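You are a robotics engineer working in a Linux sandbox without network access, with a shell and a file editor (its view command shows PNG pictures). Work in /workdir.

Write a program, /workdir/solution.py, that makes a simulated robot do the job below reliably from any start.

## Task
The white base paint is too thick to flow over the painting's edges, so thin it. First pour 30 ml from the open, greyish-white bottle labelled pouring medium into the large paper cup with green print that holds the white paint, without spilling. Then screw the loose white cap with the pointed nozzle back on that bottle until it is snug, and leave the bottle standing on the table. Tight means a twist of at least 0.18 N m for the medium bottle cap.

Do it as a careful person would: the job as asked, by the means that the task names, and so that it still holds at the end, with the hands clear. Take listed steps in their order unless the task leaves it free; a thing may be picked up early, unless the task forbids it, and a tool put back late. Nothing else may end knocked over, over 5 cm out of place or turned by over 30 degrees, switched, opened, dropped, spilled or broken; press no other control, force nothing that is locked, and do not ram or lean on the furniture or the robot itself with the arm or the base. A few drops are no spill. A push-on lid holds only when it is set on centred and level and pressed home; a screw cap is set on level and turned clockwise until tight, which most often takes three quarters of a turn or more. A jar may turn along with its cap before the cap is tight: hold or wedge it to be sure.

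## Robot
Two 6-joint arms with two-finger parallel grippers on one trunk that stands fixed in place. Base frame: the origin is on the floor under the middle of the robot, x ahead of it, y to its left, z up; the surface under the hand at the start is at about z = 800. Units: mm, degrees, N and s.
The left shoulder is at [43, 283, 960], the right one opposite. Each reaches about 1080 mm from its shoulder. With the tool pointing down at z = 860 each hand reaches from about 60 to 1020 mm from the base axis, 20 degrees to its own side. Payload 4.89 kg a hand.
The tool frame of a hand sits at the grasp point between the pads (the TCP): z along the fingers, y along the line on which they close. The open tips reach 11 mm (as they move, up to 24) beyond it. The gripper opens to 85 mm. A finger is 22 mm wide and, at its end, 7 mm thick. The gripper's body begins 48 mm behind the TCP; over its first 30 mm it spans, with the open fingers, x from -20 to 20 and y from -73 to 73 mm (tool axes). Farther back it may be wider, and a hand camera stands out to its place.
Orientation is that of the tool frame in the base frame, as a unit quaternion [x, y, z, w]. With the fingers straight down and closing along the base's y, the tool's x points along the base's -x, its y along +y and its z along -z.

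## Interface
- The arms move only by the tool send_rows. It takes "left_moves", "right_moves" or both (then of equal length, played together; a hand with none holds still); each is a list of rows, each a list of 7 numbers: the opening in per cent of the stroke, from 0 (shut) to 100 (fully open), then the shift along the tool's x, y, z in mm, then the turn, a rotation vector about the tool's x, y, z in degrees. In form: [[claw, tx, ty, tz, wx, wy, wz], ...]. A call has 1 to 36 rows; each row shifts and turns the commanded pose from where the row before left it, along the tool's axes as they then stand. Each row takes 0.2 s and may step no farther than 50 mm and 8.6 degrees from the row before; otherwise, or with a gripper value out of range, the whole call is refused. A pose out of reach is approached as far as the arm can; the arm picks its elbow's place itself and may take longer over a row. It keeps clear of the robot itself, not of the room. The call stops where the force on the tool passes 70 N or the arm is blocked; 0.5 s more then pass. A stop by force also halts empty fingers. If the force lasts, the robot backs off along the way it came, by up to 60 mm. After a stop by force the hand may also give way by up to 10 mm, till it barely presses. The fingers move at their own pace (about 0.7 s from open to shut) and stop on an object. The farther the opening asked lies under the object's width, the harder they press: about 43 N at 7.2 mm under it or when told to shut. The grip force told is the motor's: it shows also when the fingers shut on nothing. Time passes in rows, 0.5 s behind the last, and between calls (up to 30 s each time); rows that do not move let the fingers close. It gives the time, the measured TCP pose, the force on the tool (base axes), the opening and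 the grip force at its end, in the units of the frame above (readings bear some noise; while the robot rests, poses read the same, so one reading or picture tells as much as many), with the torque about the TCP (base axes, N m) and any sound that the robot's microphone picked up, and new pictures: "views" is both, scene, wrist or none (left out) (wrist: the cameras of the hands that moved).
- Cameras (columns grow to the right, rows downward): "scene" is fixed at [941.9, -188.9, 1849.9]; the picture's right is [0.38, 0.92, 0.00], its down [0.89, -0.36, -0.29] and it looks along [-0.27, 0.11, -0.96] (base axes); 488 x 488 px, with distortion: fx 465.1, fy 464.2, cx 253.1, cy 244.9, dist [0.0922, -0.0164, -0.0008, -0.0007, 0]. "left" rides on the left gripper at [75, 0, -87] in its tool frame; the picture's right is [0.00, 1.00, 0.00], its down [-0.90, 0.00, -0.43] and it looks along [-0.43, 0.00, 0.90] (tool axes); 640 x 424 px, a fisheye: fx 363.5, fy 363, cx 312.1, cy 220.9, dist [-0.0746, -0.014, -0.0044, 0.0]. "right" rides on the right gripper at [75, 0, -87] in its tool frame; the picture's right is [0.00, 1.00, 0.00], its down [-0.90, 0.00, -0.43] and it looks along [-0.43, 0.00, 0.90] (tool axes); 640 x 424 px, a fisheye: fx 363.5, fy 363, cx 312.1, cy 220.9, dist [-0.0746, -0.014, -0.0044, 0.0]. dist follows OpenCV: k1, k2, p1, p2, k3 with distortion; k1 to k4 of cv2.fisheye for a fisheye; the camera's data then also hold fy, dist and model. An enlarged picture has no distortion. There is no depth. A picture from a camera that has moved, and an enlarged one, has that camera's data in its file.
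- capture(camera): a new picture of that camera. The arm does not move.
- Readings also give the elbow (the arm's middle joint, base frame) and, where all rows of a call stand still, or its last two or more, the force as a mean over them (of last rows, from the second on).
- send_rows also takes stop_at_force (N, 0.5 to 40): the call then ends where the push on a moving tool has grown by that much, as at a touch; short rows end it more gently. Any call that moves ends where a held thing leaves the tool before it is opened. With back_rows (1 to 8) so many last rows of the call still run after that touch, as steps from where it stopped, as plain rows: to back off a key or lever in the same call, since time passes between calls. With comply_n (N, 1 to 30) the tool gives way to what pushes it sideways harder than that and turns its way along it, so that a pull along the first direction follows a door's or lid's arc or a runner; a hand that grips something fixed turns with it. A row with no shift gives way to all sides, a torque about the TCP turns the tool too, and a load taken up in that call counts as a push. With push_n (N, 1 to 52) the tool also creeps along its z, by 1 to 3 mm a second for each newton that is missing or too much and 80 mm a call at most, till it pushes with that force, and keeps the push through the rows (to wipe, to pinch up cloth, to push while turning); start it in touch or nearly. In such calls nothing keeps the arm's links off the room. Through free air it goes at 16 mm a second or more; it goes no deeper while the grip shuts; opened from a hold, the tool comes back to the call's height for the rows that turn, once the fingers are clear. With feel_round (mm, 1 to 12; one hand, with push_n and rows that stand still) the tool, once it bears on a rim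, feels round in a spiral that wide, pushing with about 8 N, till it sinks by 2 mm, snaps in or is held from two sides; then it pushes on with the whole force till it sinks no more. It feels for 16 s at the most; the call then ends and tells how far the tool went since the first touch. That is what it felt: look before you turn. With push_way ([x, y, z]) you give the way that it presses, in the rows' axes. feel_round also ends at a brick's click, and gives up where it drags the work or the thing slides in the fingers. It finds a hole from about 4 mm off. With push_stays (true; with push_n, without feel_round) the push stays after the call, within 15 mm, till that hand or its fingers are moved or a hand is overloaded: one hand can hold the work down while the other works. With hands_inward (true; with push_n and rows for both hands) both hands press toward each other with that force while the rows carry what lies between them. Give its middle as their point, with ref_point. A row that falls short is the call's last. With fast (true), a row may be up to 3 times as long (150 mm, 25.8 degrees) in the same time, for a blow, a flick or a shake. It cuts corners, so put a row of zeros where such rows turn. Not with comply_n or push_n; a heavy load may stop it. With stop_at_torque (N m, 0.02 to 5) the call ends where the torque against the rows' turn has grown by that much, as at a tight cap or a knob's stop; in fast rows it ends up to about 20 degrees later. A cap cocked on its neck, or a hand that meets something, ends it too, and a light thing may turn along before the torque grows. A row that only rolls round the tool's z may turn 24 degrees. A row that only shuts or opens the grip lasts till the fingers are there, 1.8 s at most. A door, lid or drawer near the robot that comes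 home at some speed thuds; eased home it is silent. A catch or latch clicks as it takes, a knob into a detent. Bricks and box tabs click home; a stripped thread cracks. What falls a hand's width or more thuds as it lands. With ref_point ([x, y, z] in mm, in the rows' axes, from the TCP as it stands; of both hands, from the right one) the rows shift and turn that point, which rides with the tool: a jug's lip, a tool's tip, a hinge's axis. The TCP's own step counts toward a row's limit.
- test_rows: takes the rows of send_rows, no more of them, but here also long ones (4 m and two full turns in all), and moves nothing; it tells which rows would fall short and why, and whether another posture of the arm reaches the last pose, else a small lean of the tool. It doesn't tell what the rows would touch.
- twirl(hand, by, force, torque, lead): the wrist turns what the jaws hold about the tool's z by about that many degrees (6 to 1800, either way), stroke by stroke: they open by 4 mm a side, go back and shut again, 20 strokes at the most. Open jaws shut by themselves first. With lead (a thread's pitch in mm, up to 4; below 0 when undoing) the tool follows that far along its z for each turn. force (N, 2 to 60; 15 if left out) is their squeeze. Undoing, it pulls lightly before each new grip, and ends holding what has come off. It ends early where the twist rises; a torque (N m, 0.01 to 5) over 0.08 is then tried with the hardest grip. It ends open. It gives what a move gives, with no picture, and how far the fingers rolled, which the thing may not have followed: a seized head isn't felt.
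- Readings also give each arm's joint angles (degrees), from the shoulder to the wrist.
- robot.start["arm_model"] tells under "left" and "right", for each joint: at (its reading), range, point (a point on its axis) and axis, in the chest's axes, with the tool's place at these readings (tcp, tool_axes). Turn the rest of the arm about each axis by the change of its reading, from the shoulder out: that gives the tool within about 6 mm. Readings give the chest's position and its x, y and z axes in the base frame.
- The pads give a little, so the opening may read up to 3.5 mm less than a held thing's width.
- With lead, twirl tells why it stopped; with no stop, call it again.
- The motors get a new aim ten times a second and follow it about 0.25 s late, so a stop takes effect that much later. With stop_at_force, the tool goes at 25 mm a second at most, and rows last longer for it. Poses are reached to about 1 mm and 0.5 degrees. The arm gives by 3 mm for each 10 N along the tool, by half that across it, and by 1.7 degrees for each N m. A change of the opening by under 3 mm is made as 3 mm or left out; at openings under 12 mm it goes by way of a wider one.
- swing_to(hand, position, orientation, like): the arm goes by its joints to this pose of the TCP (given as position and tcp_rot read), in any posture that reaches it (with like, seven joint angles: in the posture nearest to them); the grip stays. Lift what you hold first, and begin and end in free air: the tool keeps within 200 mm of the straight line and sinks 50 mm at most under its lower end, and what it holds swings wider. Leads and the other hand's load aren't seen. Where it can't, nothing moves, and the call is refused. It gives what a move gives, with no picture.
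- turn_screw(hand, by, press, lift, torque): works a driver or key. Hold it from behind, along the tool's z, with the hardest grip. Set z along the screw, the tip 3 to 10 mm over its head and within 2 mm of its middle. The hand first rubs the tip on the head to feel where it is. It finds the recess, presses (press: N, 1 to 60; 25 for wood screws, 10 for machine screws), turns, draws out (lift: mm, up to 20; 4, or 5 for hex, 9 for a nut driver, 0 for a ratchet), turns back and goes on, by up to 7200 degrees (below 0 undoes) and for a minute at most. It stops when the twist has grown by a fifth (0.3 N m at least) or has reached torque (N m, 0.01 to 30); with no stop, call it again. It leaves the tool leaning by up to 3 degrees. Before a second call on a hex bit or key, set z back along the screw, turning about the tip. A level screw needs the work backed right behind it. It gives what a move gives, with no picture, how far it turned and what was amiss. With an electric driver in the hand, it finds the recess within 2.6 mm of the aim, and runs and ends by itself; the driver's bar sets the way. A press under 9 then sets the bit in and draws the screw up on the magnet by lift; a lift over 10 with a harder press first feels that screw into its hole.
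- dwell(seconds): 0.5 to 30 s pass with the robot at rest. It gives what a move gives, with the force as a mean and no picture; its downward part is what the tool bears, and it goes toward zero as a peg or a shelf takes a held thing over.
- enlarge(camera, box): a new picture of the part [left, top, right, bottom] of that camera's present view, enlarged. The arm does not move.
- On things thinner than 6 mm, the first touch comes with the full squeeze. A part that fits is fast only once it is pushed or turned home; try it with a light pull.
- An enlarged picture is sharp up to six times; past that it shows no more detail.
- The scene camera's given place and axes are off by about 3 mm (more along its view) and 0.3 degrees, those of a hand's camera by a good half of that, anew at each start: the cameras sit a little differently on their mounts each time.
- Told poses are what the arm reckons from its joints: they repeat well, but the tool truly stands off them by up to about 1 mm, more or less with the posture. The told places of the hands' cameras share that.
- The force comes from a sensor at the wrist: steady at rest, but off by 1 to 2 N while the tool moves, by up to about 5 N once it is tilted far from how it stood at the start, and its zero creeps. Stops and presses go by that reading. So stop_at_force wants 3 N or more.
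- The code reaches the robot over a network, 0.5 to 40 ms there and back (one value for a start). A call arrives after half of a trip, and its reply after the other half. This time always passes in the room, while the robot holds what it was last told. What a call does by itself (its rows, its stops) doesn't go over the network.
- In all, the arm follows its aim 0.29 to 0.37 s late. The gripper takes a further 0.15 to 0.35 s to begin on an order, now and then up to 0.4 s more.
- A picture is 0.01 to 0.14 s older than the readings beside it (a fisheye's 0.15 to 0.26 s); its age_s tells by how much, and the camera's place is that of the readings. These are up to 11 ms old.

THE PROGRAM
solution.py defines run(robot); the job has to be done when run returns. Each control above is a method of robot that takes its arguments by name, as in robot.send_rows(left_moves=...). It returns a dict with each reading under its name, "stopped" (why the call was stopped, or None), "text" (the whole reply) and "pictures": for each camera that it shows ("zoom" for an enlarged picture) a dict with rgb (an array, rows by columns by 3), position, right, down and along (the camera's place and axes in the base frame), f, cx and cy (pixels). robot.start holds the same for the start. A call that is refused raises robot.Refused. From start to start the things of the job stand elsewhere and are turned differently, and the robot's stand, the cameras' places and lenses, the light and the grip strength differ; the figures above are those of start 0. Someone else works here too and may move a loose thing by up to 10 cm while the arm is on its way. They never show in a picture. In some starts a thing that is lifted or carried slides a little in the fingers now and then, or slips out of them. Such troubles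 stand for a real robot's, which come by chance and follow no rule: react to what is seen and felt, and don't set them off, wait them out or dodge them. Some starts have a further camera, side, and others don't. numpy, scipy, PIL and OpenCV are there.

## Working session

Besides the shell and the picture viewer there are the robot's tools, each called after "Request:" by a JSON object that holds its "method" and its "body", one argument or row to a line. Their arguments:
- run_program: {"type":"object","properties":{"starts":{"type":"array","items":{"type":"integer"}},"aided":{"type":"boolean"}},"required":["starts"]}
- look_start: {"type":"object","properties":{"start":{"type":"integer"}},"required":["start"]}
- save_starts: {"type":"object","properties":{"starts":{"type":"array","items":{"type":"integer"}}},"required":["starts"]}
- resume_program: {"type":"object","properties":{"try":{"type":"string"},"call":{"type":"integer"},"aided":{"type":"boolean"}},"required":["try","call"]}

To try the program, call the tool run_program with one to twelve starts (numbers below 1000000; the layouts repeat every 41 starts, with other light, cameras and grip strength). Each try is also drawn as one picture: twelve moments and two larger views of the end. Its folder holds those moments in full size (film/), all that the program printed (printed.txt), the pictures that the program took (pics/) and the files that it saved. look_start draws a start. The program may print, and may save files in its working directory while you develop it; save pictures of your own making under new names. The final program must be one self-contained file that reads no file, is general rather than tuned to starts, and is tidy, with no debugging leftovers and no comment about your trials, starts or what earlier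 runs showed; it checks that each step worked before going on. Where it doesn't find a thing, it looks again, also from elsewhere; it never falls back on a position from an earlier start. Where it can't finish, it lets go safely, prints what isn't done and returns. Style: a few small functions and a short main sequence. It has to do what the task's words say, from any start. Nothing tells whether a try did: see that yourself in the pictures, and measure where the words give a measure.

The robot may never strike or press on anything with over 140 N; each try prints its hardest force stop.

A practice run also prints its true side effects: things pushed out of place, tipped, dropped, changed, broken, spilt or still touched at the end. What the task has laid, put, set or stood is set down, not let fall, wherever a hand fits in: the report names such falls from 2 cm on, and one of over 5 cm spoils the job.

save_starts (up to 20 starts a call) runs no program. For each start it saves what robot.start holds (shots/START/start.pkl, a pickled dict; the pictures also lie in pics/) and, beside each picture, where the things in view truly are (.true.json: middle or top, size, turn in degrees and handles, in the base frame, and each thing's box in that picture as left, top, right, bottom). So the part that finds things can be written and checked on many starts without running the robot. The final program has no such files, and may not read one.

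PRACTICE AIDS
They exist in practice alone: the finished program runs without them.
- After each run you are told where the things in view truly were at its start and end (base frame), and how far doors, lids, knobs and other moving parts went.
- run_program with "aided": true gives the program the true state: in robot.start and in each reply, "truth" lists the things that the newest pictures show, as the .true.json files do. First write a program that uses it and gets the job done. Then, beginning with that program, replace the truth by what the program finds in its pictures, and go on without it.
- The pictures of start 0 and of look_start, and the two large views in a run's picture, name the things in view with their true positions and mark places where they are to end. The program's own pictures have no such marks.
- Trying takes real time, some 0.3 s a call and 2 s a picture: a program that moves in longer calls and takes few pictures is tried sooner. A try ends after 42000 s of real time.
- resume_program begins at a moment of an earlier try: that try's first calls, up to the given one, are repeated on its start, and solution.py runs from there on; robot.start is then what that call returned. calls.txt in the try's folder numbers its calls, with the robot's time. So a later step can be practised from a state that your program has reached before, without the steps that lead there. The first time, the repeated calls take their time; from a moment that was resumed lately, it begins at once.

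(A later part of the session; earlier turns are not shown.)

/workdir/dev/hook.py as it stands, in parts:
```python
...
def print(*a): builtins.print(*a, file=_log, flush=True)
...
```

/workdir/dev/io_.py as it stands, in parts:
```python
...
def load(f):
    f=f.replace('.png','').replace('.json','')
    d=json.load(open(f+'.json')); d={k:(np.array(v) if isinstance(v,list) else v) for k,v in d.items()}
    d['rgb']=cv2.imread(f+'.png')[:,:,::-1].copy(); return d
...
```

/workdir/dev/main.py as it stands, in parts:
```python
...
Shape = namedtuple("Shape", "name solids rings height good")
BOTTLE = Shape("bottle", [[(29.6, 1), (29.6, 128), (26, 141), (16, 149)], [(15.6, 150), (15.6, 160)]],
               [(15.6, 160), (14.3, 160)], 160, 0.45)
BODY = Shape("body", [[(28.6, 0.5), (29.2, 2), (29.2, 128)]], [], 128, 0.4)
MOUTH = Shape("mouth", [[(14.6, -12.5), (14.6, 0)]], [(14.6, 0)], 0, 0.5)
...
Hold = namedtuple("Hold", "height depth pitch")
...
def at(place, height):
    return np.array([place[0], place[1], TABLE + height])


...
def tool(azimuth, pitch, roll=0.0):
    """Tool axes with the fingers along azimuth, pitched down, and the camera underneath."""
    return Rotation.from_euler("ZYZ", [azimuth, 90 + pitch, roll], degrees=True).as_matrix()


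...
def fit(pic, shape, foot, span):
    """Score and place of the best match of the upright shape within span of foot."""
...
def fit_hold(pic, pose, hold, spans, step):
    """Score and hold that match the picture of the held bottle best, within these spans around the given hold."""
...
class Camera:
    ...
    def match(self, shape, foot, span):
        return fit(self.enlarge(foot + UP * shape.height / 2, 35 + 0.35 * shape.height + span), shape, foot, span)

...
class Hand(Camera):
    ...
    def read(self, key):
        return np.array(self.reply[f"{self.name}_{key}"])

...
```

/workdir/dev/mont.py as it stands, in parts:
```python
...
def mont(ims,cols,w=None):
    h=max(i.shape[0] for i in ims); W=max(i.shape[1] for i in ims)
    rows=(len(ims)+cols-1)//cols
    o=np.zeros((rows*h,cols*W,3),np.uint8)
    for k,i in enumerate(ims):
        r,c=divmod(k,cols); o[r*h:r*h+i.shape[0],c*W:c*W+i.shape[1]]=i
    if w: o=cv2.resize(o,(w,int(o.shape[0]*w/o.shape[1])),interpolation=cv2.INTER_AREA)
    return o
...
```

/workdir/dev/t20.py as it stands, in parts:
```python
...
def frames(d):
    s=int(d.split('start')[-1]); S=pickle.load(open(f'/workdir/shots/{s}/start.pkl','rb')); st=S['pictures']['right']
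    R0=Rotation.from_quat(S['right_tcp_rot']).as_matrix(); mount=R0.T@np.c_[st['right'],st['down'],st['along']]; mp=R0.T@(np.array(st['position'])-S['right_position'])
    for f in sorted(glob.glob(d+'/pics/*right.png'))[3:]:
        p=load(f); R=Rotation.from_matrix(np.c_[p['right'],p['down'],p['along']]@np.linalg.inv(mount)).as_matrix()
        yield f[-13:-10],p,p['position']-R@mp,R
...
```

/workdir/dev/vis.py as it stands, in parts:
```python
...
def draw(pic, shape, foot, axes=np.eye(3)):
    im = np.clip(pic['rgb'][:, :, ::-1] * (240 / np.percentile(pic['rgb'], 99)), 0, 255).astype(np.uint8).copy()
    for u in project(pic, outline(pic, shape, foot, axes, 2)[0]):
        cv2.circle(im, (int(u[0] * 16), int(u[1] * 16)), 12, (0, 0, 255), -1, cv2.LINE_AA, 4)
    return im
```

```bash
cd /workdir; grep -n "mouth\|fit cap" runs/023_start*/log.txt | cut -c1-170; ls runs/023_start20/pics | tail -40; cat dev/io_.py dev/dr.py dev/mont.py
```

```text
runs/023_start18/log.txt:111:#175 fit cap s 1.49 at [699.7  13.4 800. ] moved 1 err [-0.3 -6.6] cam z 1820
runs/023_start18/log.txt:112:#176 fit cap s 0.64 at [1033.6 -367.9  800. ] moved 1 err [ 333.6 -387.9] cam z 1820
runs/023_start18/log.txt:113:#177 fit cap s 0.47 at [ 844.9 -320.3  800. ] moved 0 err [ 144.9 -340.3] cam z 1820
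runs/023_start18/log.txt:114:#178 fit cap s 0.76 at [349.9 256.  800. ] moved 1 err [-350.1  236. ] cam z 1820
runs/023_start18/log.txt:115:#179 fit cap s 0.63 at [926.1  80.9 800. ] moved 2 err [226.1  60.9] cam z 1820
runs/023_start18/log.txt:116:#182 fit cap s 1.52 at [699.8  17.3 800. ] moved 4 err [-0.2 -2.7] cam z 1105
runs/023_start18/log.txt:117:#184 fit cap s 1.39 at [703.1  19.9 800. ] moved 4 err [ 3.1 -0.1] cam z 1018
runs/023_start18/log.txt:119:#189 fit mouth s 0.81 at [426.2 213.1 960. ] moved 21 err [-15.8  15.1] cam z 1132
runs/023_start18/log.txt:120:#190 fit cap s 0.65 at [ 453.6  188.8 1019.4] moved 1 err [1.6 0.8] cam z 1132
runs/023_start18/log.txt:121:Trying again: the cap or the bottle's mouth is not in sight
runs/023_start18/log.txt:122:#192 fit mouth s 0.79 at [426.2 213.5 960. ] moved 21 err [-15.8  15.5] cam z 1133
runs/023_start18/log.txt:123:#193 fit cap s 0.58 at [ 454.   190.3 1020.5] moved 1 err [1.  0.3] cam z 1133
runs/023_start18/log.txt:124:Trying again: the cap or the bottle's mouth is not in sight
runs/023_start18/log.txt:125:#195 fit mouth s 0.83 at [443.9 197.4 960. ] moved 3 err [ 1.9 -0.6] cam z 1132
runs/023_start18/log.txt:126:#196 fit cap s 0.65 at [ 454.6  189.3 1019.4] moved 1 err [1.6 0.3] cam z 1132
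runs/023_start19/log.txt:156:#231 fit cap s 1.55 at [694.6  58.7 800. ] moved 1 err [ -5.4 -11.3] cam z 1823
runs/023_start19/log.txt:157:#232 fit cap s 0.61 at [1026.8 -321.7  800. ] moved 2 err [ 326.8 -391.7] cam z 1823
runs/023_start19/log.txt:158:#233 fit cap s 0.53 at [ 836.4 -276.4  800. ] moved 2 err [ 136.4 -346.4] cam z 1823
runs/023_start19/log.txt:159:#234 fit cap s 0.59 at [ 738.  -403.9  800. ] moved 1 err [  38.  -473.9] cam z 1823
runs/023_start19/log.txt:160:#235 fit cap s 0.56 at [919.9 125.  800. ] moved 0 err [219.9  55. ] cam z 1823
runs/023_start19/log.txt:161:#238 fit cap s 1.53 at [697.9  70.  800. ] moved 12 err [-2.1  0. ] cam z 1107
runs/023_start19/log.txt:162:#240 fit cap s 1.36 at [698.8  67.9 800. ] moved 2 err [-1.2 -2.1] cam z 1017
runs/023_start19/log.txt:164:#245 fit mouth s 0.79 at [435.2 199.7 960. ] moved 2 err [-1.8 -1.3] cam z 1130
runs/023_start19/log.txt:165:#246 fit cap s 0.91 at [ 445.8  183.8 1018.4] moved 2 err [-1.2 -2.2] cam z 1130
runs/023_start20/log.txt:105:#171 fit cap s 1.58 at [693.5  76.  800. ] moved 1 err [-6.5  6. ] cam z 2187
runs/023_start20/log.txt:106:#172 fit cap s 0.69 at [920.4 143.9 800. ] moved 1 err [220.4  73.9] cam z 2187
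runs/023_start20/log.txt:107:#173 fit cap s 0.65 at [1025.1 -306.6  800. ] moved 5 err [ 325.1 -376.6] cam z 2187
runs/023_start20/log.txt:108:#174 fit cap s 0.45 at [ 836.2 -259.6  800. ] moved 2 err [ 136.2 -329.6] cam z 2187
runs/023_start20/log.txt:109:#175 fit cap s 0.44 at [642.9 291.2 800. ] moved 1 err [-57.1 221.2] cam z 2187
runs/023_start20/log.txt:110:#178 fit cap s 1.65 at [699.8  68.5 800. ] moved 10 err [-0.2 -1.5] cam z 1107
runs/023_start20/log.txt:111:#180 fit cap s 1.58 at [700.6  69.7 800. ] moved 1 err [ 0.6 -0.3] cam z 1017
runs/023_start20/log.txt:113:#185 fit mouth s 0.76 at [425.8 217.2 960. ] moved 22 err [-16.2  14.2] cam z 1132
runs/023_start20/log.txt:114:#186 fit cap s 0.96 at [ 453.1  190.  1019.4] moved 2 err [ 1.1 -1. ] cam z 1132
runs/023_start20/log.txt:115:Trying again: the cap or the bottle's mouth is not in sight
runs/023_start20/log.txt:116:#188 fit mouth s 0.73 at [426.1 216.7 960. ] moved 21 err [-15.9  13.7] cam z 1133
runs/023_start20/log.txt:117:#189 fit cap s 0.97 at [ 453.3  190.  1020.8] moved 2 err [ 1.3 -1. ] cam z 1133
runs/023_start20/log.txt:118:Trying again: the cap or the bottle's mouth is not in sight
runs/023_start20/log.txt:119:#191 fit mouth s 0.75 at [426.1 216.1 960. ] moved 21 err [-15.9  13.1] cam z 1133
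runs/023_start20/log.txt:120:#192 fit cap s 0.96 at [ 452.8  190.1 1019.5] moved 2 err [ 0.8 -0.9] cam z 1133
runs/023_start20/log.txt:121:Trying again: the cap or the bottle's mouth is not in sight
runs/023_start20/log.txt:122:#208 fit cap s 1.55 at [692.9  75.9 800. ] moved 1 err [-6.1  5.9] cam z 2187
runs/023_start20/log.txt:123:#209 fit cap s 0.68 at [920.4 143.9 800. ] moved 1 err [221.4  73.9] cam z 2187
runs/023_start20/log.txt:124:#210 fit cap s 0.64 at [1022.9 -307.1  800. ] moved 1 err [ 323.9 -377.1] cam z 2187
runs/023_start20/log.txt:125:#211 fit cap s 0.45 at [ 836.5 -259.5  800. ] moved 2 err [ 137.5 -329.5] cam z 2187
runs/023_start20/log.txt:126:#212 fit cap s 0.44 at [642.9 291.2 800. ] moved 1 err [-56.1 221.2] cam z 2187
runs/023_start20/log.txt:127:#215 fit cap s 1.64 at [699.1  68.  800. ] moved 10 err [ 0.1 -2. ] cam z 1108
runs/023_start20/log.txt:128:#217 fit cap s 1.59 at [700.2  69.6 800. ] moved 2 err [ 1.2 -0.4] cam z 1018
runs/023_start20/log.txt:130:#222 fit mouth s 0.77 at [426.3 216.3 960. ] moved 21 err [-15.7  13.3] cam z 1133
runs/023_start20/log.txt:131:#223 fit cap s 0.88 at [ 453.3  190.1 1020.6] moved 1 err [0.3 0.1] cam z 1133
runs/023_start20/log.txt:132:Trying again: the cap or the bottle's mouth is not in sight
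runs/023_start20/log.txt:133:#225 fit mouth s 0.73 at [424.8 215.9 960. ] moved 22 err [-17.2  12.9] cam z 1132
runs/023_start20/log.txt:134:#226 fit cap s 0.93 at [ 452.6  190.5 1020.5] moved 1 err [ 0.6 -0.5] cam z 1132
runs/023_start20/log.txt:135:Trying again: the cap or the bottle's mouth is not in sight
runs/023_start20/log.txt:136:#228 fit mouth s 0.74 at [426.  216.5 960. ] moved 21 err [-16.   13.5] cam z 1132
runs/023_start20/log.txt:137:#229 fit cap s 0.97 at [ 452.5  191.  1019.7] moved 1 err [0.5 0. ] cam z 1132
runs/023_start20/log.txt:138:Trying again: the cap or the bottle's mouth is not in sight
runs/023_start20/log.txt:139:#245 fit cap s 1.60 at [692.7  75.6 800. ] moved 1 err [-6.3  6.6] cam z 2187
runs/023_start20/log.txt:140:#246 fit cap s 0.68 at [920.4 143.9 800. ] moved 1 err [221.4  74.9] cam z 2187
runs/023_start20/log.txt:141:#247 fit cap s 0.45 at [ 836.1 -259.6  800. ] moved 3 err [ 137.1 -328.6] cam z 2187
runs/023_start20/log.txt:142:#248 fit cap s 0.66 at [1023. -307.  800.] moved 1 err [ 324. -376.] cam z 2187
runs/023_start20/log.txt:143:#249 fit cap s 0.44 at [642.9 291.2 800. ] moved 1 err [-56.1 222.2] cam z 2187
runs/023_start20/log.txt:144:#252 fit cap s 1.62 at [698.8  68.  800. ] moved 10 err [-0.2 -1. ] cam z 1107
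runs/023_start20/log.txt:145:#254 fit cap s 1.59 at [699.9  69.4 800. ] moved 2 err [0.9 0.4] cam z 1017
runs/023_start20/log.txt:147:#259 fit mouth s 0.73 at [424.1 216.9 960. ] moved 23 err [-16.9  13.9] cam z 1131
runs/023_start20/log.txt:148:#260 fit cap s 0.95 at [ 451.7  189.4 1018.8] moved 1 err [ 0.7 -0.6] cam z 1131
runs/023_start20/log.txt:149:Trying again: the cap or the bottle's mouth is not in sight
runs/023_start20/log.txt:150:#262 fit mouth s 0.73 at [425.7 216.7 960. ] moved 22 err [-16.3  13.7] cam z 1132
runs/023_start20/log.txt:151:#263 fit cap s 0.94 at [ 452.8  190.4 1019.9] moved 1 err [ 0.8 -0.6] cam z 1132
runs/023_start20/log.txt:152:Trying again: the cap or the bottle's mouth is not in sight
runs/023_start20/log.txt:153:#265 fit mouth s 0.75 at [426.1 216.  960. ] moved 21 err [-15.9  13. ] cam z 1134
runs/023_start20/log.txt:154:#266 fit cap s 0.97 at [ 453.   189.9 1020.8] moved 2 err [ 0.  -1.1] cam z 1134
runs/023_start20/log.txt:155:Not done: the cap or the bottle's mouth is not in sight. Poured 31 of 30 ml; the cap is not known to be tight.
runs/023_start21/log.txt:106:#171 fit cap s 1.64 at [706.9 120.7 800. ] moved 1 err [6.9 0.7] cam z 1817
runs/023_start21/log.txt:107:#172 fit cap s 0.65 at [ 760.9 -367.   800. ] moved 1 err [  60.9 -487. ] cam z 1817
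runs/023_start21/log.txt:108:#173 fit cap s 0.50 at [930.3 188.9 800. ] moved 2 err [230.3  68.9] cam z 1817
runs/023_start21/log.txt:109:#174 fit cap s 0.56 at [1037.6 -261.7  800. ] moved 3 err [ 337.6 -381.7] cam z 1817
runs/023_start21/log.txt:110:#175 fit cap s 0.88 at [372.8 218.8 800. ] moved 1 err [-327.2   98.8] cam z 1817
runs/023_start21/log.txt:111:#178 fit cap s 1.33 at [698.1 120.  800. ] moved 9 err [-1.9  0. ] cam z 1107
runs/023_start21/log.txt:112:#180 fit cap s 1.12 at [699.9 118.8 800. ] moved 2 err [-0.1 -1.2] cam z 1018
runs/023_start21/log.txt:114:#185 fit mouth s 0.73 at [434.5 193.4 960. ] moved 2 err [-0.5 -1.6] cam z 1134
runs/023_start21/log.txt:115:#186 fit cap s 0.83 at [ 446.4  178.1 1020.9] moved 3 err [ 1.4 -2.9] cam z 1134
runs/023_start22/log.txt:116:#194 fit cap s 1.58 at [693.3  69.4 800. ] moved 1 err [-6.7 -0.6] cam z 1854
runs/023_start22/log.txt:117:#195 fit cap s 0.73 at [ 748.2 -404.   800. ] moved 1 err [  48.2 -474. ] cam z 1854
runs/023_start22/log.txt:118:#196 fit cap s 0.65 at [1024.5 -314.   800. ] moved 2 err [ 324.5 -384. ] cam z 1854
runs/023_start22/log.txt:119:#197 fit cap s 0.60 at [918.3 139.2 800. ] moved 2 err [218.3  69.2] cam z 1854
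runs/023_start22/log.txt:120:#198 fit cap s 0.42 at [645.1 291.4 800. ] moved 1 err [-54.9 221.4] cam z 1854
runs/023_start22/log.txt:121:#201 fit cap s 1.63 at [705.4  71.5 800. ] moved 12 err [5.4 1.5] cam z 1108
runs/023_start22/log.txt:122:#203 fit cap s 1.43 at [699.   75.6 800. ] moved 8 err [-1.   5.6] cam z 1017
runs/023_start22/log.txt:124:#208 fit mouth s 0.68 at [437.5 203.  960. ] moved 4 err [1.5 5. ] cam z 1134
runs/023_start22/log.txt:125:#209 fit cap s 1.01 at [ 449.9  193.2 1021. ] moved 5 err [-0.1  5.2] cam z 1134
runs/023_start23/log.txt:115:#175 fit cap s 1.63 at [708.5  65.5 800. ] moved 1 err [ 8.5 -4.5] cam z 2184
runs/023_start23/log.txt:116:#176 fit cap s 0.52 at [933.  135.9 800. ] moved 1 err [233.   65.9] cam z 2184
runs/023_start23/log.txt:117:#177 fit cap s 0.58 at [ 849.8 -270.3  800. ] moved 3 err [ 149.8 -340.3] cam z 2184
runs/023_start23/log.txt:118:#178 fit cap s 0.49 at [ 765.7 -392.2  800. ] moved 1 err [  65.7 -462.2] cam z 2184
runs/023_start23/log.txt:119:#179 fit cap s 0.49 at [1036.2 -313.7  800. ] moved 2 err [ 336.2 -383.7] cam z 2184
runs/023_start23/log.txt:120:#182 fit cap s 1.61 at [701.2  70.5 800. ] moved 9 err [1.2 0.5] cam z 1107
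runs/023_start23/log.txt:121:#184 fit cap s 1.51 at [700.   70.3 800. ] moved 1 err [0.  0.3] cam z 1018
runs/023_start23/log.txt:123:#189 fit mouth s 0.86 at [436.  192.5 960. ] moved 2 err [1.  0.5] cam z 1132
runs/023_start23/log.txt:124:#190 fit cap s 0.65 at [ 447.5  185.1 1019.9] moved 1 err [-0.5  1.1] cam z 1132
runs/023_start24/log.txt:109:#175 fit cap s 1.60 at [698.4  73.4 800. ] moved 1 err [-1.6  3.4] cam z 1813
runs/023_start24/log.txt:110:#176 fit cap s 0.56 at [926.  140.9 800. ] moved 2 err [226.   70.9] cam z 1813
runs/023_start24/log.txt:111:#177 fit cap s 0.66 at [1030.3 -307.7  800. ] moved 3 err [ 330.3 -377.7] cam z 1813
runs/023_start24/log.txt:112:#178 fit cap s 0.42 at [1127.4 -226.2  800. ] moved 1 err [ 427.4 -296.2] cam z 1813
runs/023_start24/log.txt:113:#179 fit cap s 0.45 at [646.2 293.6 800. ] moved 2 err [-53.8 223.6] cam z 1813
runs/023_start24/log.txt:114:#182 fit cap s 1.56 at [697.5  69.3 800. ] moved 4 err [-2.5 -0.7] cam z 1108
runs/023_start24/log.txt:115:#184 fit cap s 1.54 at [700.5  68.5 800. ] moved 3 err [ 0.5 -1.5] cam z 1018
runs/023_start24/log.txt:117:#189 fit mouth s 0.89 at [435.4 200.5 960. ] moved 1 err [-0.6 -1.5] cam z 1132
runs/023_start24/log.txt:118:#190 fit cap s 0.92 at [ 448.   189.5 1019.8] moved 3 err [ 1.  -2.5] cam z 1132
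runs/023_start25/log.txt:97:#163 fit cap s 0.93 at [355.  228.5 800. ] moved 1 err [-345.   158.5] cam z 1772
runs/023_start25/log.txt:98:#164 fit cap s 0.58 at [931.1 133.4 800. ] moved 2 err [231.1  63.4] cam z 1772
runs/023_start25/log.txt:99:#165 fit cap s 1.60 at [704.1  64.3 800. ] moved 1 err [ 4.1 -5.7] cam z 1772
runs/023_start25/log.txt:100:#166 fit cap s 0.57 at [1034.5 -317.9  800. ] moved 3 err [ 334.5 -387.9] cam z 1772
runs/023_start25/log.txt:101:#167 fit cap s 0.43 at [648.9 283.6 800. ] moved 2 err [-51.1 213.6] cam z 1772
runs/023_start25/log.txt:102:#170 fit cap s 1.60 at [700.1  71.2 800. ] moved 8 err [0.1 1.2] cam z 1107
runs/023_start25/log.txt:103:#172 fit cap s 1.56 at [700.   68.9 800. ] moved 2 err [ 0.  -1.1] cam z 1018
runs/023_start25/log.txt:105:#177 fit mouth s 0.78 at [447.4 200.1 960. ] moved 3 err [ 1.4 -1.9] cam z 1133
runs/023_start25/log.txt:106:#178 fit cap s 0.99 at [ 455.6  190.1 1020.4] moved 1 err [-0.4 -0.9] cam z 1133
272_zoom.json
272_zoom.png
273_zoom.json
273_zoom.png
274_zoom.json
274_zoom.png
275_zoom.json
275_zoom.png
276_zoom.json
276_zoom.png
277_zoom.json
277_zoom.png
278_zoom.json
278_zoom.png
279_zoom.json
279_zoom.png
280_zoom.json
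280_zoom.png
281_zoom.json
281_zoom.png
282_zoom.json
282_zoom.png
283_zoom.json
283_zoom.png
287_zoom.json
287_zoom.png
289_zoom.json
289_zoom.png
294_zoom.json
294_zoom.png
295_zoom.json
295_zoom.png
297_zoom.json
297_zoom.png
298_zoom.json
298_zoom.png
301_zoom.json
301_zoom.png
302_zoom.json
302_zoom.png
import json,cv2,numpy as np
def load(f):
    f=f.replace('.png','').replace('.json','')
    d=json.load(open(f+'.json')); d={k:(np.array(v) if isinstance(v,list) else v) for k,v in d.items()}
    d['rgb']=cv2.imread(f+'.png')[:,:,::-1].copy(); return d
def stretch(im,lo=1,hi=99):
    a,b=np.percentile(im,[lo,hi]); return np.clip((im.astype(float)-a)/(b-a)*255,0,255).astype(np.uint8)
import cv2,numpy as np
from main import *
def draw(pic, shape, foot, axes=np.eye(3), im=None, col=(0,0,255)):
    if im is None: im = np.clip(pic['rgb'][:, :, ::-1] * (240 / np.percentile(pic['rgb'], 99)), 0, 255).astype(np.uint8).copy()
    for u in project(pic, outline(pic, shape, np.array(foot,float), axes)[0]):
        cv2.circle(im, (int(u[0] * 16), int(u[1] * 16)), 18, col, -1, cv2.LINE_AA, 4)
    return im
import cv2,numpy as np,sys,os
def mont(ims,cols,w=None):
    h=max(i.shape[0] for i in ims); W=max(i.shape[1] for i in ims)
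    rows=(len(ims)+cols-1)//cols
    o=np.zeros((rows*h,cols*W,3),np.uint8)
    for k,i in enumerate(ims):
        r,c=divmod(k,cols); o[r*h:r*h+i.shape[0],c*W:c*W+i.shape[1]]=i
    if w: o=cv2.resize(o,(w,int(o.shape[0]*w/o.shape[1])),interpolation=cv2.INTER_AREA)
    return o
if __name__=='__main__':
    out=sys.argv[1]; cols=int(sys.argv[2])
    ims=[]
    for f in sys.argv[3:]:
        i=cv2.imread(f); cv2.putText(i,f[-32:],(3,12),0,0.4,(0,255,255),1); ims.append(i)
    cv2.imwrite(out,mont(ims,cols))
```

View /workdir/runs/023_start20/pics/301_zoom.png

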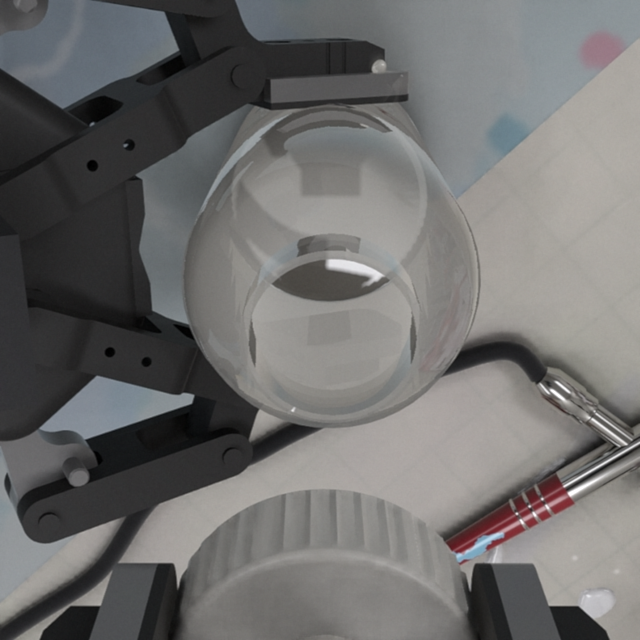

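```bash
cd /workdir/dev; cat > t25.py <<'EOF'
import re,glob,sys,numpy as np,cv2
import main; from main import *
from io_ import *; from dr import draw; from mont import mont
cases=[]
for d in sorted(glob.glob('/workdir/runs/02[1-9]*')+glob.glob('/workdir/runs/01[5-9]*')):
    try: L=open(d+'/log.txt').read().split('\n')
    except OSError: continue
    k=0
    for i,l in enumerate(L):
        m=re.match(r'#(\d+) fit mouth s (\S+) at \[(.*?)\] moved \S+ err \[(.*?)\]',l)
        if m:
            p=np.array(m[3].split(),float); e=np.array(m[4].split(),float); true=p-np.r_[e,0]
            m2=re.match(r'#(\d+) fit cap s (\S+) at \[(.*?)\] moved \S+ err \[(.*?)\]',L[i+1])
            ce=np.array(m2[4].split(),float) if m2 else None
            # find the picture
            fs=[f for f in sorted(glob.glob(d+'/pics/*_zoom.json')) if abs(json.load(open(f))['position'][2]-1132)<4 and np.hypot(*(np.array(json.load(open(f))['position'][:2])-true[:2]))<110]
            if 2*k<len(fs): cases.append((d,fs[2*k],true,ce,fs[2*k+1]))
            k+=1
            if k>=2: break
if __name__=='__main__':
    print(len(cases))
    TOP=Shape('top',[[(29.6,-34),(29.6,-32),(26,-19),(16,-11)],[(14.6,-12.5),(14.6,0)]],[(14.6,0)],0,.5)
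    SH=Shape('top',[[(29.6,-34),(29.6,-32),(26,-19),(16,-11)]],[],0,.5)
    ims=[]
    for d,f,true,ce,_ in cases:
        pic=load(f); out=[]
        for S in (MOUTH,TOP,SH):
            s,p=fit(pic,S,true+[2,-2,0],12); out.append('%.2f %5.1f %5.1f'%(s,*((p-true)[:2])))
        s,p=fit(pic,BOTTLE,at(true,0)+[2,-2,0],12); out.append('%.2f %5.1f %5.1f'%(s,*((p-true)[:2])))
        print(d[14:].ljust(12),' | '.join(out),'| cap',ce)
        ims.append(draw(pic,TOP,fit(pic,TOP,true,8)[1]))
    cv2.imwrite('/workdir/v/b.png',mont(ims[-8:],4,1600))
EOF
python3 t25.py
```

```text
17
019_start10  0.80  -0.7   0.2 | 0.90  -0.9   0.1 | 1.08  -1.1   0.2 | 0.73  -1.2   0.2 | cap [-1.4  0.5]
019_start12  0.89  -0.8   1.7 | 1.03  -0.8   1.8 | 1.28  -0.9   2.0 | 0.73  -0.4   1.6 | cap [ 2.1 -0.9]
019_start2   0.36  -9.5  -3.3 | 0.84  -3.4   1.6 | 1.12  -3.6   2.0 | 0.73  -3.0   1.2 | cap [-2.9  0.7]
021_start10  0.86  -0.7   0.8 | 0.87  -1.2   0.2 | 1.13  -1.5   0.3 | 0.70  -1.8   0.7 | cap [-0.5 -0.5]
021_start16  0.90  -2.6  -0.2 | 0.81  -2.6  -0.2 | 0.98  -3.8  -0.4 | 0.77  -3.6  -0.3 | cap [ 0.6 -1.6]
021_start17  0.88   0.4  -0.9 | 0.95   0.3  -0.9 | 1.11   0.1  -0.7 | 0.74   0.2  -0.8 | cap [ 1.5 -2.4]
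021_start18  0.62   5.9  -4.1 | 1.01   2.8  -0.2 | 1.23   2.7  -0.1 | 0.67   3.2  -0.6 | cap [ 1.7 -0.3]
023_start18  0.37  -3.0  -4.9 | 1.01   1.9  -0.1 | 1.30   1.8   0.1 | 0.68   2.3  -0.5 | cap [1.6 0.8]
023_start18  0.85   1.9  -0.2 | 1.00   2.0   0.1 | 0.72  -5.3   0.8 | 0.69   2.5  -0.3 | cap [1.  0.3]
023_start19  0.70  -1.6  -2.8 | 0.77  -1.9  -1.3 | 0.92  -2.4  -1.3 | 0.64  -2.0  -1.4 | cap [-1.2 -2.2]
023_start20  0.83  -0.6  -0.2 | 1.03  -0.7  -0.1 | 1.37  -0.8   0.1 | 0.76  -0.1  -0.6 | cap [ 1.1 -1. ]
023_start20  0.74   1.8  -2.1 | 1.00  -0.3  -0.1 | 1.37  -0.4   0.0 | 0.81   0.3  -0.6 | cap [ 1.3 -1. ]
023_start21  0.79  -0.6  -1.3 | 0.85  -0.8  -0.2 | 1.15  -0.9  -0.4 | 0.64  -0.6  -1.6 | cap [ 1.4 -2.9]
023_start22  0.68   1.5   5.0 | 0.77   0.8   6.3 | 0.69  -5.1   6.1 | 0.61   1.3   5.6 | cap [-0.1  5.2]
023_start23  0.86   1.0   0.5 | 0.94   0.0   1.7 | 0.73  -3.2   2.5 | 0.72   0.4   1.2 | cap [-0.5  1.1]
023_start24  0.66   2.0  -1.9 | 0.88  -0.7  -1.4 | 1.01  -1.1  -1.3 | 0.74  -0.7  -1.5 | cap [ 1.  -2.5]
023_start25  0.78   1.4  -1.9 | 0.99  -0.8   0.3 | 1.41  -0.8   0.4 | 0.76  -0.2  -0.2 | cap [-0.4 -0.9]
```

```bash
cd /workdir; grep -v "fit c\|fit b" runs/023_start19/log.txt | head -40 | cut -c1-220; python3 dev/sum.py 023; cat dev/t20.py dev/t21.py
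```

```text
#24 t19 INHAND bottle [ 3.5  0.3 11.4] tilt 0 open 57.2
#26 hold s 1.14 [88.5  2.  47. ] was [90.5  3.  47. ] err [-3.4 -0.3  2.1] tilt 0 0 u 1.05 
#27 t30 INHAND bottle [ 7.8  0.3 16. ] tilt 2 open 57.2
#28 hold s 1.25 [95.5  2.  48.5] was [90.5  3.  47. ] err [-2.8 -0.3  1.6] tilt 2 2 u 0.92 CHANGE
#39 t48 INHAND bottle [-14.    0.1  -3. ] tilt 0 open 56.9
#40 t51 INHAND bottle [53.1 -0.6 34.6] tilt 3 open 57.2
#60 hold s 0.83 [115.   13.   22.5] was [66.  0. 25.] err [ 1.   0.8 27. ] tilt 3 2 u 0.27 CHANGE
#63 hold s 0.93 [115.   14.   22.5] was [115.   13.   22.5] err [ 1.4  0.1 27.1] tilt 0 5 u 0.91 
#64 t77 INHAND bottle [62.7 -0.3 39. ] tilt 4 open 52.9
#65 hold s 0.70 [126.5   3.5  28. ] was [115.   13.   22.5] err [-1.5  0.3 27.2] tilt 6 4 u 0.43 CHANGE
#68 hold s 0.68 [124.5   9.5  29. ] was [126.5   3.5  28. ] err [ 4.5  0.2 28.5] tilt 1 1 u 0.72 
#71 hold s 0.70 [125.5   7.5  28. ] was [126.5   3.5  28. ] err [ 1.5  0.1 27.4] tilt 0 1 u 0.70 
Trying again: the bottle slid in the fingers
#82 t100 INHAND bottle [-14.6   0.6  -2.6] tilt 0 open 57.2
#88 hold s 0.88 [66.5  2.  27. ] was [66.  0. 25.] err [-2.   0.7 -0.6] tilt 2 0 u 0.78 
#91 hold s 0.89 [67.5  3.5 28. ] was [66.  0. 25.] err [-0.5 -0.2 -1. ] tilt 4 3 u 0.79 
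#94 hold s 0.78 [66.  1. 27.] was [66.  0. 25.] err [-2.9 -0.2  0.4] tilt 24 25 u 0.68 
#96 t122 INHAND bottle [-7.8  0.4 -1.9] tilt 54 open 56.9
#98 hold s 0.79 [72.5  4.  25.5] was [66.  0. 25.] err [ 2.4 -0.4 -0.4] tilt 55 54 u 0.47 CHANGE
#101 vol 0.1 cup 839.10 -46.50 spots -9.0
#101 61.0:0.1
#102 hold s 0.77 [73.   3.5 24.5] was [72.5  4.  25.5] err [ 1.7  0.1 -0.5] tilt 51 50 u 0.77 
#105 vol 0.2 cup 839.10 -46.50 spots -9.0
#105 63.5:0.2
#106 hold s 0.78 [72.   3.5 26. ] was [72.5  4.  25.5] err [ 1.6  0.  -0.1] tilt 54 53 u 0.79 
#109 vol 0.3 cup 839.10 -46.50 spots -9.0
#109 66.0:0.3
#110 hold s 0.83 [74.5  3.5 30.5] was [72.5  4.  25.5] err [ 1.2  0.1 -1.8] tilt 55 55 u 0.81 
#113 vol 0.1 cup 839.10 -46.50 spots -9.0
#113 68.5:0.1
#114 hold s 0.80 [76.  9. 25.] was [72.5  4.  25.5] err [ 7.4 -0.  -3.3] tilt 58 57 u 0.78 
#117 vol 0.6 cup 839.10 -46.50 spots -9.0
#117 71.0:0.6
#118 hold s 0.79 [73.   3.5 25. ] was [72.5  4.  25.5] err [ 2.7  0.3 -0.8] tilt 62 60 u 0.79 
#119 t162 INHAND bottle [-4.6  0.7 -1.5] tilt 61 open 56.9
#121 vol 0.1 cup 839.10 -46.50 spots -9.0
#121 73.5:0.1
#122 hold s 0.91 [78.   3.5 31.5] was [72.5  4.  25.5] err [ 2.7  0.1 -3.1] tilt 62 61 u 0.71 CHANGE
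#125 vol 0.0 cup 839.10 -46.50 spots -9.0
#125 74.0:0.0
== 023_start18 n19 88.0:0.0 90.5:-1.4 91.7:10.7 91.4:15.5 91.9:20.6 91.9:23.5 92.0:25.9 92.0:28.4 92.0:30.5 | final 30.6 touch 160.6 seat 152.2 twirl 244.0 148.7 | hold s 0.76 err [10  2 10] ch 1
   #23 t18 MOVED B [1004.  -99.  880.] -> [1007. -100.  880.] tilt 0 L [429.4, 479.1, 1179.7] [429.1, 479.2, 1179.8] R [952.2, -83.9, 948.8] [1004.5, -99.4, 893.4]
   Trying again: the cap or the bottle's mouth is not in sight
   Trying again: the cap or the bottle's mouth is not in sight
== 023_start19 n26 84.0:0.0 86.5:-3.7 87.7:-3.6 88.9:-3.9 90.1:3.8 90.4:15.2 *88.0:15.4 89.2:15.5 *88.4:15.5 89.6:16.3 90.6:18.0 91.3:21.5 91.5:25.4 91.3:27.0 91.4:29.0 91.5:30.3 | final 29.9 touch 160.2 seat 151.3 twirl 245.0 148.7 | hold s 0.68 err [ 7  1 28] ch 8
   Trying again: the bottle slid in the fingers
== 023_start20 n18 *86.0:0.6 88.5:4.8 89.4:12.4 89.7:18.2 89.8:24.3 89.4:26.6 89.4:28.5 89.5:30.5 | final 30.5 | hold s 0.83 err [4 1 3] ch 2
   Trying again: the cap or the bottle's mouth is not in sight
   Trying again: the cap or the bottle's mouth is not in sight
   Trying again: the cap or the bottle's mouth is not in sight
   Trying again: the cap or the bottle's mouth is not in sight
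   Trying again: the cap or the bottle's mouth is not in sight
   Trying again: the cap or the bottle's mouth is not in sight
   Trying again: the cap or the bottle's mouth is not in sight
   Trying again: the cap or the bottle's mouth is not in sight
   Not done: the cap or the bottle's mouth is not in sight. Poured 31 of 30 ml; the cap is not known to be tight.
== 023_start21 n18 86.0:0.7 88.5:7.0 89.1:15.1 89.1:20.2 89.1:24.0 89.1:27.1 89.0:28.2 89.2:30.0 | final 30.2 touch 159.9 seat 150.8 twirl 244.0 149.2 | hold s 0.80 err [4 1 3] ch 4
== 023_start22 n16 83.5:0.5 86.0:3.0 87.1:7.5 87.9:13.8 88.4:19.3 88.4:24.0 88.2:29.4 | final 29.7 touch 160.1 seat 151.4 twirl 246.0 149.5 | hold s 0.71 err [5 1 3] ch 7
   Trying again: the bottle slid in the fingers
== 023_start23 n19 89.0:1.0 91.5:10.4 91.6:15.8 92.0:21.0 91.9:25.1 91.7:27.8 91.7:29.9 | final 30.3 touch 160.5 seat 151.8 twirl 244.0 148.7 | hold s 0.77 err [6 1 2] ch 4
== 023_start24 n19 82.5:-0.4 85.0:-2.8 86.2:-2.5 87.4:-0.2 88.6:1.0 89.8:6.8 90.4:12.4 91.0:17.2 91.4:20.2 91.7:25.6 91.3:28.0 91.3:29.0 | final 29.3 touch 160.0 seat 151.0 twirl 248.0 149.3 | hold s 0.78 err [3 1 3] ch 2
== 023_start25 n16 85.5:0.1 88.0:5.9 88.6:11.6 89.3:16.3 89.7:22.9 89.3:26.9 89.1:29.2 | final 29.1 touch 159.9 seat 151.3 twirl 248.0 147.7 | hold s 0.77 err [ 5  1 10] ch 2
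import sys,glob,pickle,time; sys.path.insert(0,'/workdir/dev')
from main import *; from io_ import *
def frames(d):
    s=int(d.split('start')[-1]); S=pickle.load(open(f'/workdir/shots/{s}/start.pkl','rb')); st=S['pictures']['right']
    R0=Rotation.from_quat(S['right_tcp_rot']).as_matrix(); mount=R0.T@np.c_[st['right'],st['down'],st['along']]; mp=R0.T@(np.array(st['position'])-S['right_position'])
    for f in sorted(glob.glob(d+'/pics/*right.png'))[3:]:
        p=load(f); R=Rotation.from_matrix(np.c_[p['right'],p['down'],p['along']]@np.linalg.inv(mount)).as_matrix()
        yield f[-13:-10],p,p['position']-R@mp,R
def fh(pic, tcp, tool_axes, hold, stages):
    for spans, turn, step, blur in stages:
        field, found = edge_field(pic, blur), []
        for pitch in hold.pitch + np.arange(-turn, turn + step / 2, step):
            axes = tool_axes @ tool(0, pitch).T
            foot = tcp + axes @ [hold.depth, 0, -hold.height]
            score, foot = best_shift(pic, field, BODY, foot, grid(spans, step), axes)
            depth, _, rise = axes.T @ (foot - tcp)
            found.append((score, Hold(-rise, depth, pitch)))
        score, hold = max(found)
    return score, hold
if __name__=='__main__':
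  for d in sys.argv[1:]:
    for n,p,tcp,R in list(frames(d))[:30:2]:
        h0=SIDE_HOLD; h1=h0._replace(height=88); out=[]
        for h,st in ((h0,(([4,2,5],4,1.0,1.5),([1,2,1],1,.5,1.2))),(h1,(([10,2,26],18,2.0,2),([2,2,3],2,0.5,1.25))),(h1,(([10,2,26],18,2.0,4),([3,2,4],4,1,1.5),([1,2,1],1,.5,1.2))),(h1,(([10,2,26],18,2.0,3),([3,2,4],4,1,1.5),([1,2,1],1,.5,1.2)))):
            t=time.process_time(); s,hh=fh(p,tcp,R,h,st); out.append('%.2f %5.1f %4.1f %4.1f %.1fs'%(s,*hh,time.process_time()-t))
        print(n,' | '.join(out))
from t20 import *
def fit_hold(pic, pose, hold, depth, height, pitch, step):
    (tcp, tool_axes), field, found = pose, edge_field(pic, max(1.7, 1.2 * step)), []
    for angle in hold.pitch + np.arange(-pitch, pitch + step / 2, step):
        axes = tool_axes @ tool(0, angle).T
        foot = tcp + axes @ [hold.depth, 0, -hold.height]
        score, foot = best_shift(pic, field, BODY, foot, grid([depth, 5, height], step), axes)
        ahead, _, rise = axes.T @ (foot - tcp)
        found.append((score, Hold(-rise, ahead, angle)))
    return max(found)
for d in sys.argv[1:]:
    hold=SIDE_HOLD; out=[]; t=time.process_time(); F=list(frames(d))[:45]
    for n,p,tcp,R in F:
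        v=(p,(tcp,R))
        still=fit_hold(*v,hold,.5,.5,.5,.5)[0]
        far=fit_hold(*v,hold._replace(height=hold.height+18),10,26,18,2)[1]
        s,seen=max(fit_hold(*v,h,4,4,4,1) for h in (hold,far))
        s,seen=fit_hold(*v,seen,1,1,2,.5)
        ch=s>still+.13
        out.append('%d'%(100*(s-still))+('*%s(%.2f %.0f %.0f %.0f)'%(n,s,*seen) if ch else ''))
        if ch: hold=seen
    print(d[8:],'%.2fs'%((time.process_time()-t)/len(F)),' '.join(out))
```

View /workdir/v/b.png

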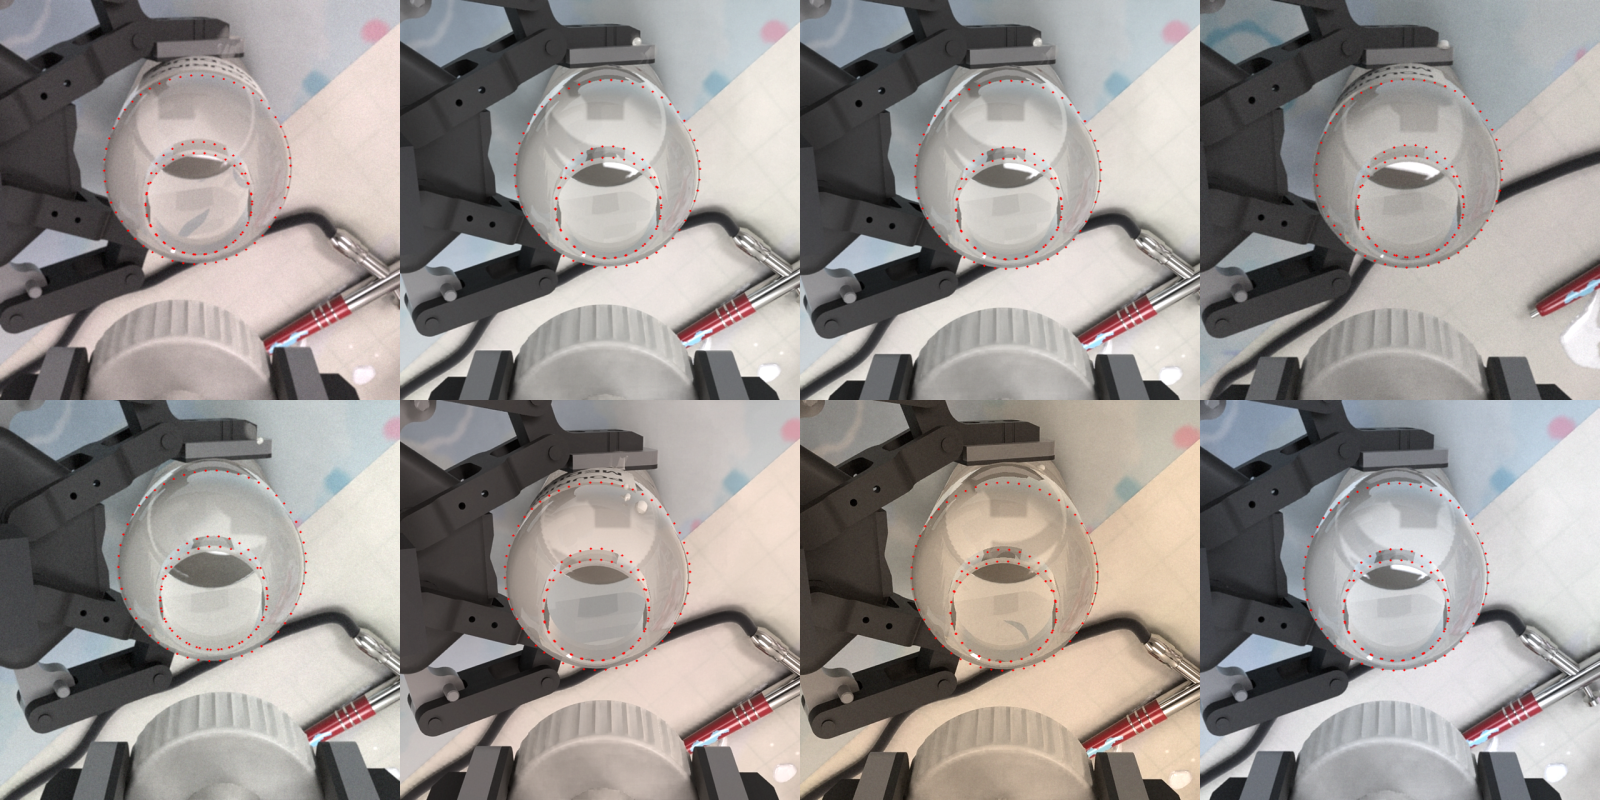

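```bash
cd /workdir/dev; cat > t26.py <<'EOF'
from t20 import *
import re
from multiprocessing import Pool
def job(d):
    L=[l for l in open(d+'/log.txt') if ' hold s ' in l]
    F=list(frames(d)); out=[]
    F=[load(f) for f in sorted(glob.glob(d+'/pics/*right.png'))]
    s=int(d.split('start')[-1]); S=pickle.load(open(f'/workdir/shots/{s}/start.pkl','rb')); st=S['pictures']['right']
    R0=Rotation.from_quat(S['right_tcp_rot']).as_matrix(); mount=R0.T@np.c_[st['right'],st['down'],st['along']]; mp=R0.T@(np.array(st['position'])-S['right_position'])
    F=F[-len(L):]; t=time.process_time()
    for l,p in zip(L,F):
        R=Rotation.from_matrix(np.c_[p['right'],p['down'],p['along']]@np.linalg.inv(mount)).as_matrix(); view=p,(p['position']-R@mp,R)
        m=re.match(r'#(\d+) hold s (\S+) \[(.*?)\] was \[(.*?)\] err \[(.*?)\].* u (\S+)',l)
        if not m: continue
        old=Hold(*map(float,m[3].split())); hold=Hold(*map(float,m[4].split())); e=np.array(m[5].split(),float); trueh=old.height+e[2]
        u=fit_hold(*view,hold,Hold(.5,.5,.5),.5)[0]
        _,seen=fit_hold(*view,hold._replace(height=108),Hold(50,10,18),2)
        _,seen=max(fit_hold(*view,g,Hold(4,4,4),1) for g in (hold,seen))
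        sc,seen=fit_hold(*view,seen,Hold(1,1,2),.5)
        res=seen if sc>max(u+.13,.4) else hold
        if abs(res.height-trueh)>5 or abs(seen.height-old.height)>4: out.append('#%s u%.2f s%.2f (%.0f %.0f %.0f) old %.0f true %.0f%s'%(m[1],u,sc,*seen,old.height,trueh,' USED' if res is seen else ''))
    return d[8:]+' n%d %.2fs '%(len(L),(time.process_time()-t)/len(L))+'\n    '.join(out)
with Pool(4) as P:
    for r in P.map(job,sorted(glob.glob('../runs/023*')+glob.glob('../runs/021*'))): print(r)
EOF
nproc; time OMP_NUM_THREADS=1 python3 t26.py
```

```text
2
021_start10 n27 1.05s 
021_start16 n26 1.01s 
021_start17 n32 1.01s 
021_start18 n26 1.06s #70 u0.72 s0.85 (121 1 24) old 70 true 70 USED
    #74 u0.70 s0.84 (121 -0 26) old 68 true 70 USED
    #78 u0.73 s0.86 (121 -0 26) old 69 true 70
    #98 u0.86 s0.83 (120 1 27) old 69 true 70
023_start18 n26 1.07s #26 u1.07 s1.09 (90 4 46) old 104 true 94
    #70 u0.78 s0.80 (117 1 24) old 65 true 66
    #74 u0.81 s0.82 (117 0 26) old 65 true 66
    #78 u0.78 s0.82 (117 1 26) old 65 true 66
    #94 u0.80 s0.84 (117 0 24) old 65 true 66
    #98 u0.75 s0.83 (115 1 29) old 65 true 65
    #102 u0.80 s0.86 (117 1 26) old 66 true 66
    #106 u0.82 s0.86 (117 0 26) old 65 true 66
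    #110 u0.85 s0.90 (118 1 24) old 65 true 66
023_start19 n38 0.99s #60 u0.28 s0.76 (117 9 25) old 115 true 142 USED
    #63 u0.95 s0.97 (115 13 24) old 115 true 142
    #65 u0.43 s0.67 (123 15 27) old 126 true 154 USED
    #68 u0.74 s0.71 (123 14 27) old 124 true 153
    #71 u0.71 s0.72 (123 15 27) old 126 true 153
    #114 u0.78 s0.91 (72 -1 32) old 76 true 73 USED
023_start20 n25 1.01s 
023_start21 n25 1.00s 
023_start22 n25 0.97s #171 u0.52 s0.95 (91 15 32) old 83 true 84 USED
023_start23 n26 0.99s 
023_start24 n26 0.91s 
023_start25 n23 0.93s #26 u0.99 s1.16 (87 -0 46) old 88 true 92 USED
    #28 u1.10 s1.10 (90 -0 48) old 102 true 92
real	2m48.484s
user	4m58.173s
sys	0m33.060s
```

```bash
cd /workdir/dev; cat > t27.py <<'EOF'
from t20 import *
import re
from dr import draw; from mont import mont
def cases(d):
    L=[l for l in open(d+'/log.txt') if ' hold s ' in l]
    F=sorted(glob.glob(d+'/pics/*right.png'))[-len(L):]
    s=int(d.split('start')[-1]); S=pickle.load(open(f'/workdir/shots/{s%41 if s>59 else s}/start.pkl','rb')); st=S['pictures']['right']
    R0=Rotation.from_quat(S['right_tcp_rot']).as_matrix(); mount=R0.T@np.c_[st['right'],st['down'],st['along']]; mp=R0.T@(np.array(st['position'])-S['right_position'])
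    for l,f in zip(L,F):
        p=load(f)
        R=Rotation.from_matrix(np.c_[p['right'],p['down'],p['along']]@np.linalg.inv(mount)).as_matrix(); view=p,(p['position']-R@mp,R)
        m=re.match(r'#(\d+) hold s (\S+) \[(.*?)\] was \[(.*?)\] err \[(.*?)\].* u (\S+)',l)
        if not m: continue
        old=Hold(*map(float,m[3].split())); hold=Hold(*map(float,m[4].split())); e=np.array(m[5].split(),float)
        yield int(m[1]),view,hold,Hold(old.height+e[2],old.depth-e[0],old.pitch)
def dh(view,h,im=None,col=(0,0,255)):
    p,(tcp,R)=view; axes=R@tool(0,h.pitch).T
    return draw(p,BODY,tcp+axes@[h.depth,0,-h.height],axes,im,col)
if __name__=='__main__':
    ims=[]
    for d,ns in (('023_start19',(60,65,88)),('021_start18',(70,)),('023_start22',(171,)),('023_start25',(28,))):
        for n,view,hold,true in cases('../runs/'+d):
            if n in ns:
                print(d,n,true,fit_hold(*view,true,Hold(4,4,4),1)); ims.append(dh(view,true))
    cv2.imwrite('../v/b.png',mont(ims,3))
EOF
python3 t27.py
```

```text
023_start19 60 Hold(height=np.float64(142.0), depth=np.float64(12.0), pitch=22.5) (np.float64(0.5852290006609686), Hold(height=np.float64(141.00000000000003), depth=np.float64(13.99999999999997), pitch=np.float64(22.5)))
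023_start19 65 Hold(height=np.float64(153.7), depth=np.float64(5.0), pitch=28.0) (np.float64(0.538086860880002), Hold(height=np.float64(149.69999999999993), depth=np.float64(4.000000000000029), pitch=np.float64(28.0)))
023_start19 88 Hold(height=np.float64(65.9), depth=np.float64(4.0), pitch=27.0) (np.float64(0.8999955904568367), Hold(height=np.float64(66.90000000000009), depth=np.float64(1.9999999999999998), pitch=np.float64(26.0)))
021_start18 70 Hold(height=np.float64(69.9), depth=np.float64(0.0), pitch=25.0) (np.float64(0.7935638248500021), Hold(height=np.float64(67.89999999999999), depth=np.float64(1.8685977206664062e-14), pitch=np.float64(25.0)))
023_start22 171 Hold(height=np.float64(83.7), depth=np.float64(0.0), pitch=33.0) (np.float64(0.8251720553835805), Hold(height=np.float64(83.69999999999996), depth=np.float64(3.99999999999999), pitch=np.float64(33.0)))
023_start25 28 Hold(height=np.float64(92.0), depth=np.float64(2.9), pitch=49.5) (np.float64(1.1267982069881903), Hold(height=np.float64(88.99999999999997), depth=np.float64(-0.09999999999997408), pitch=np.float64(47.5)))
```

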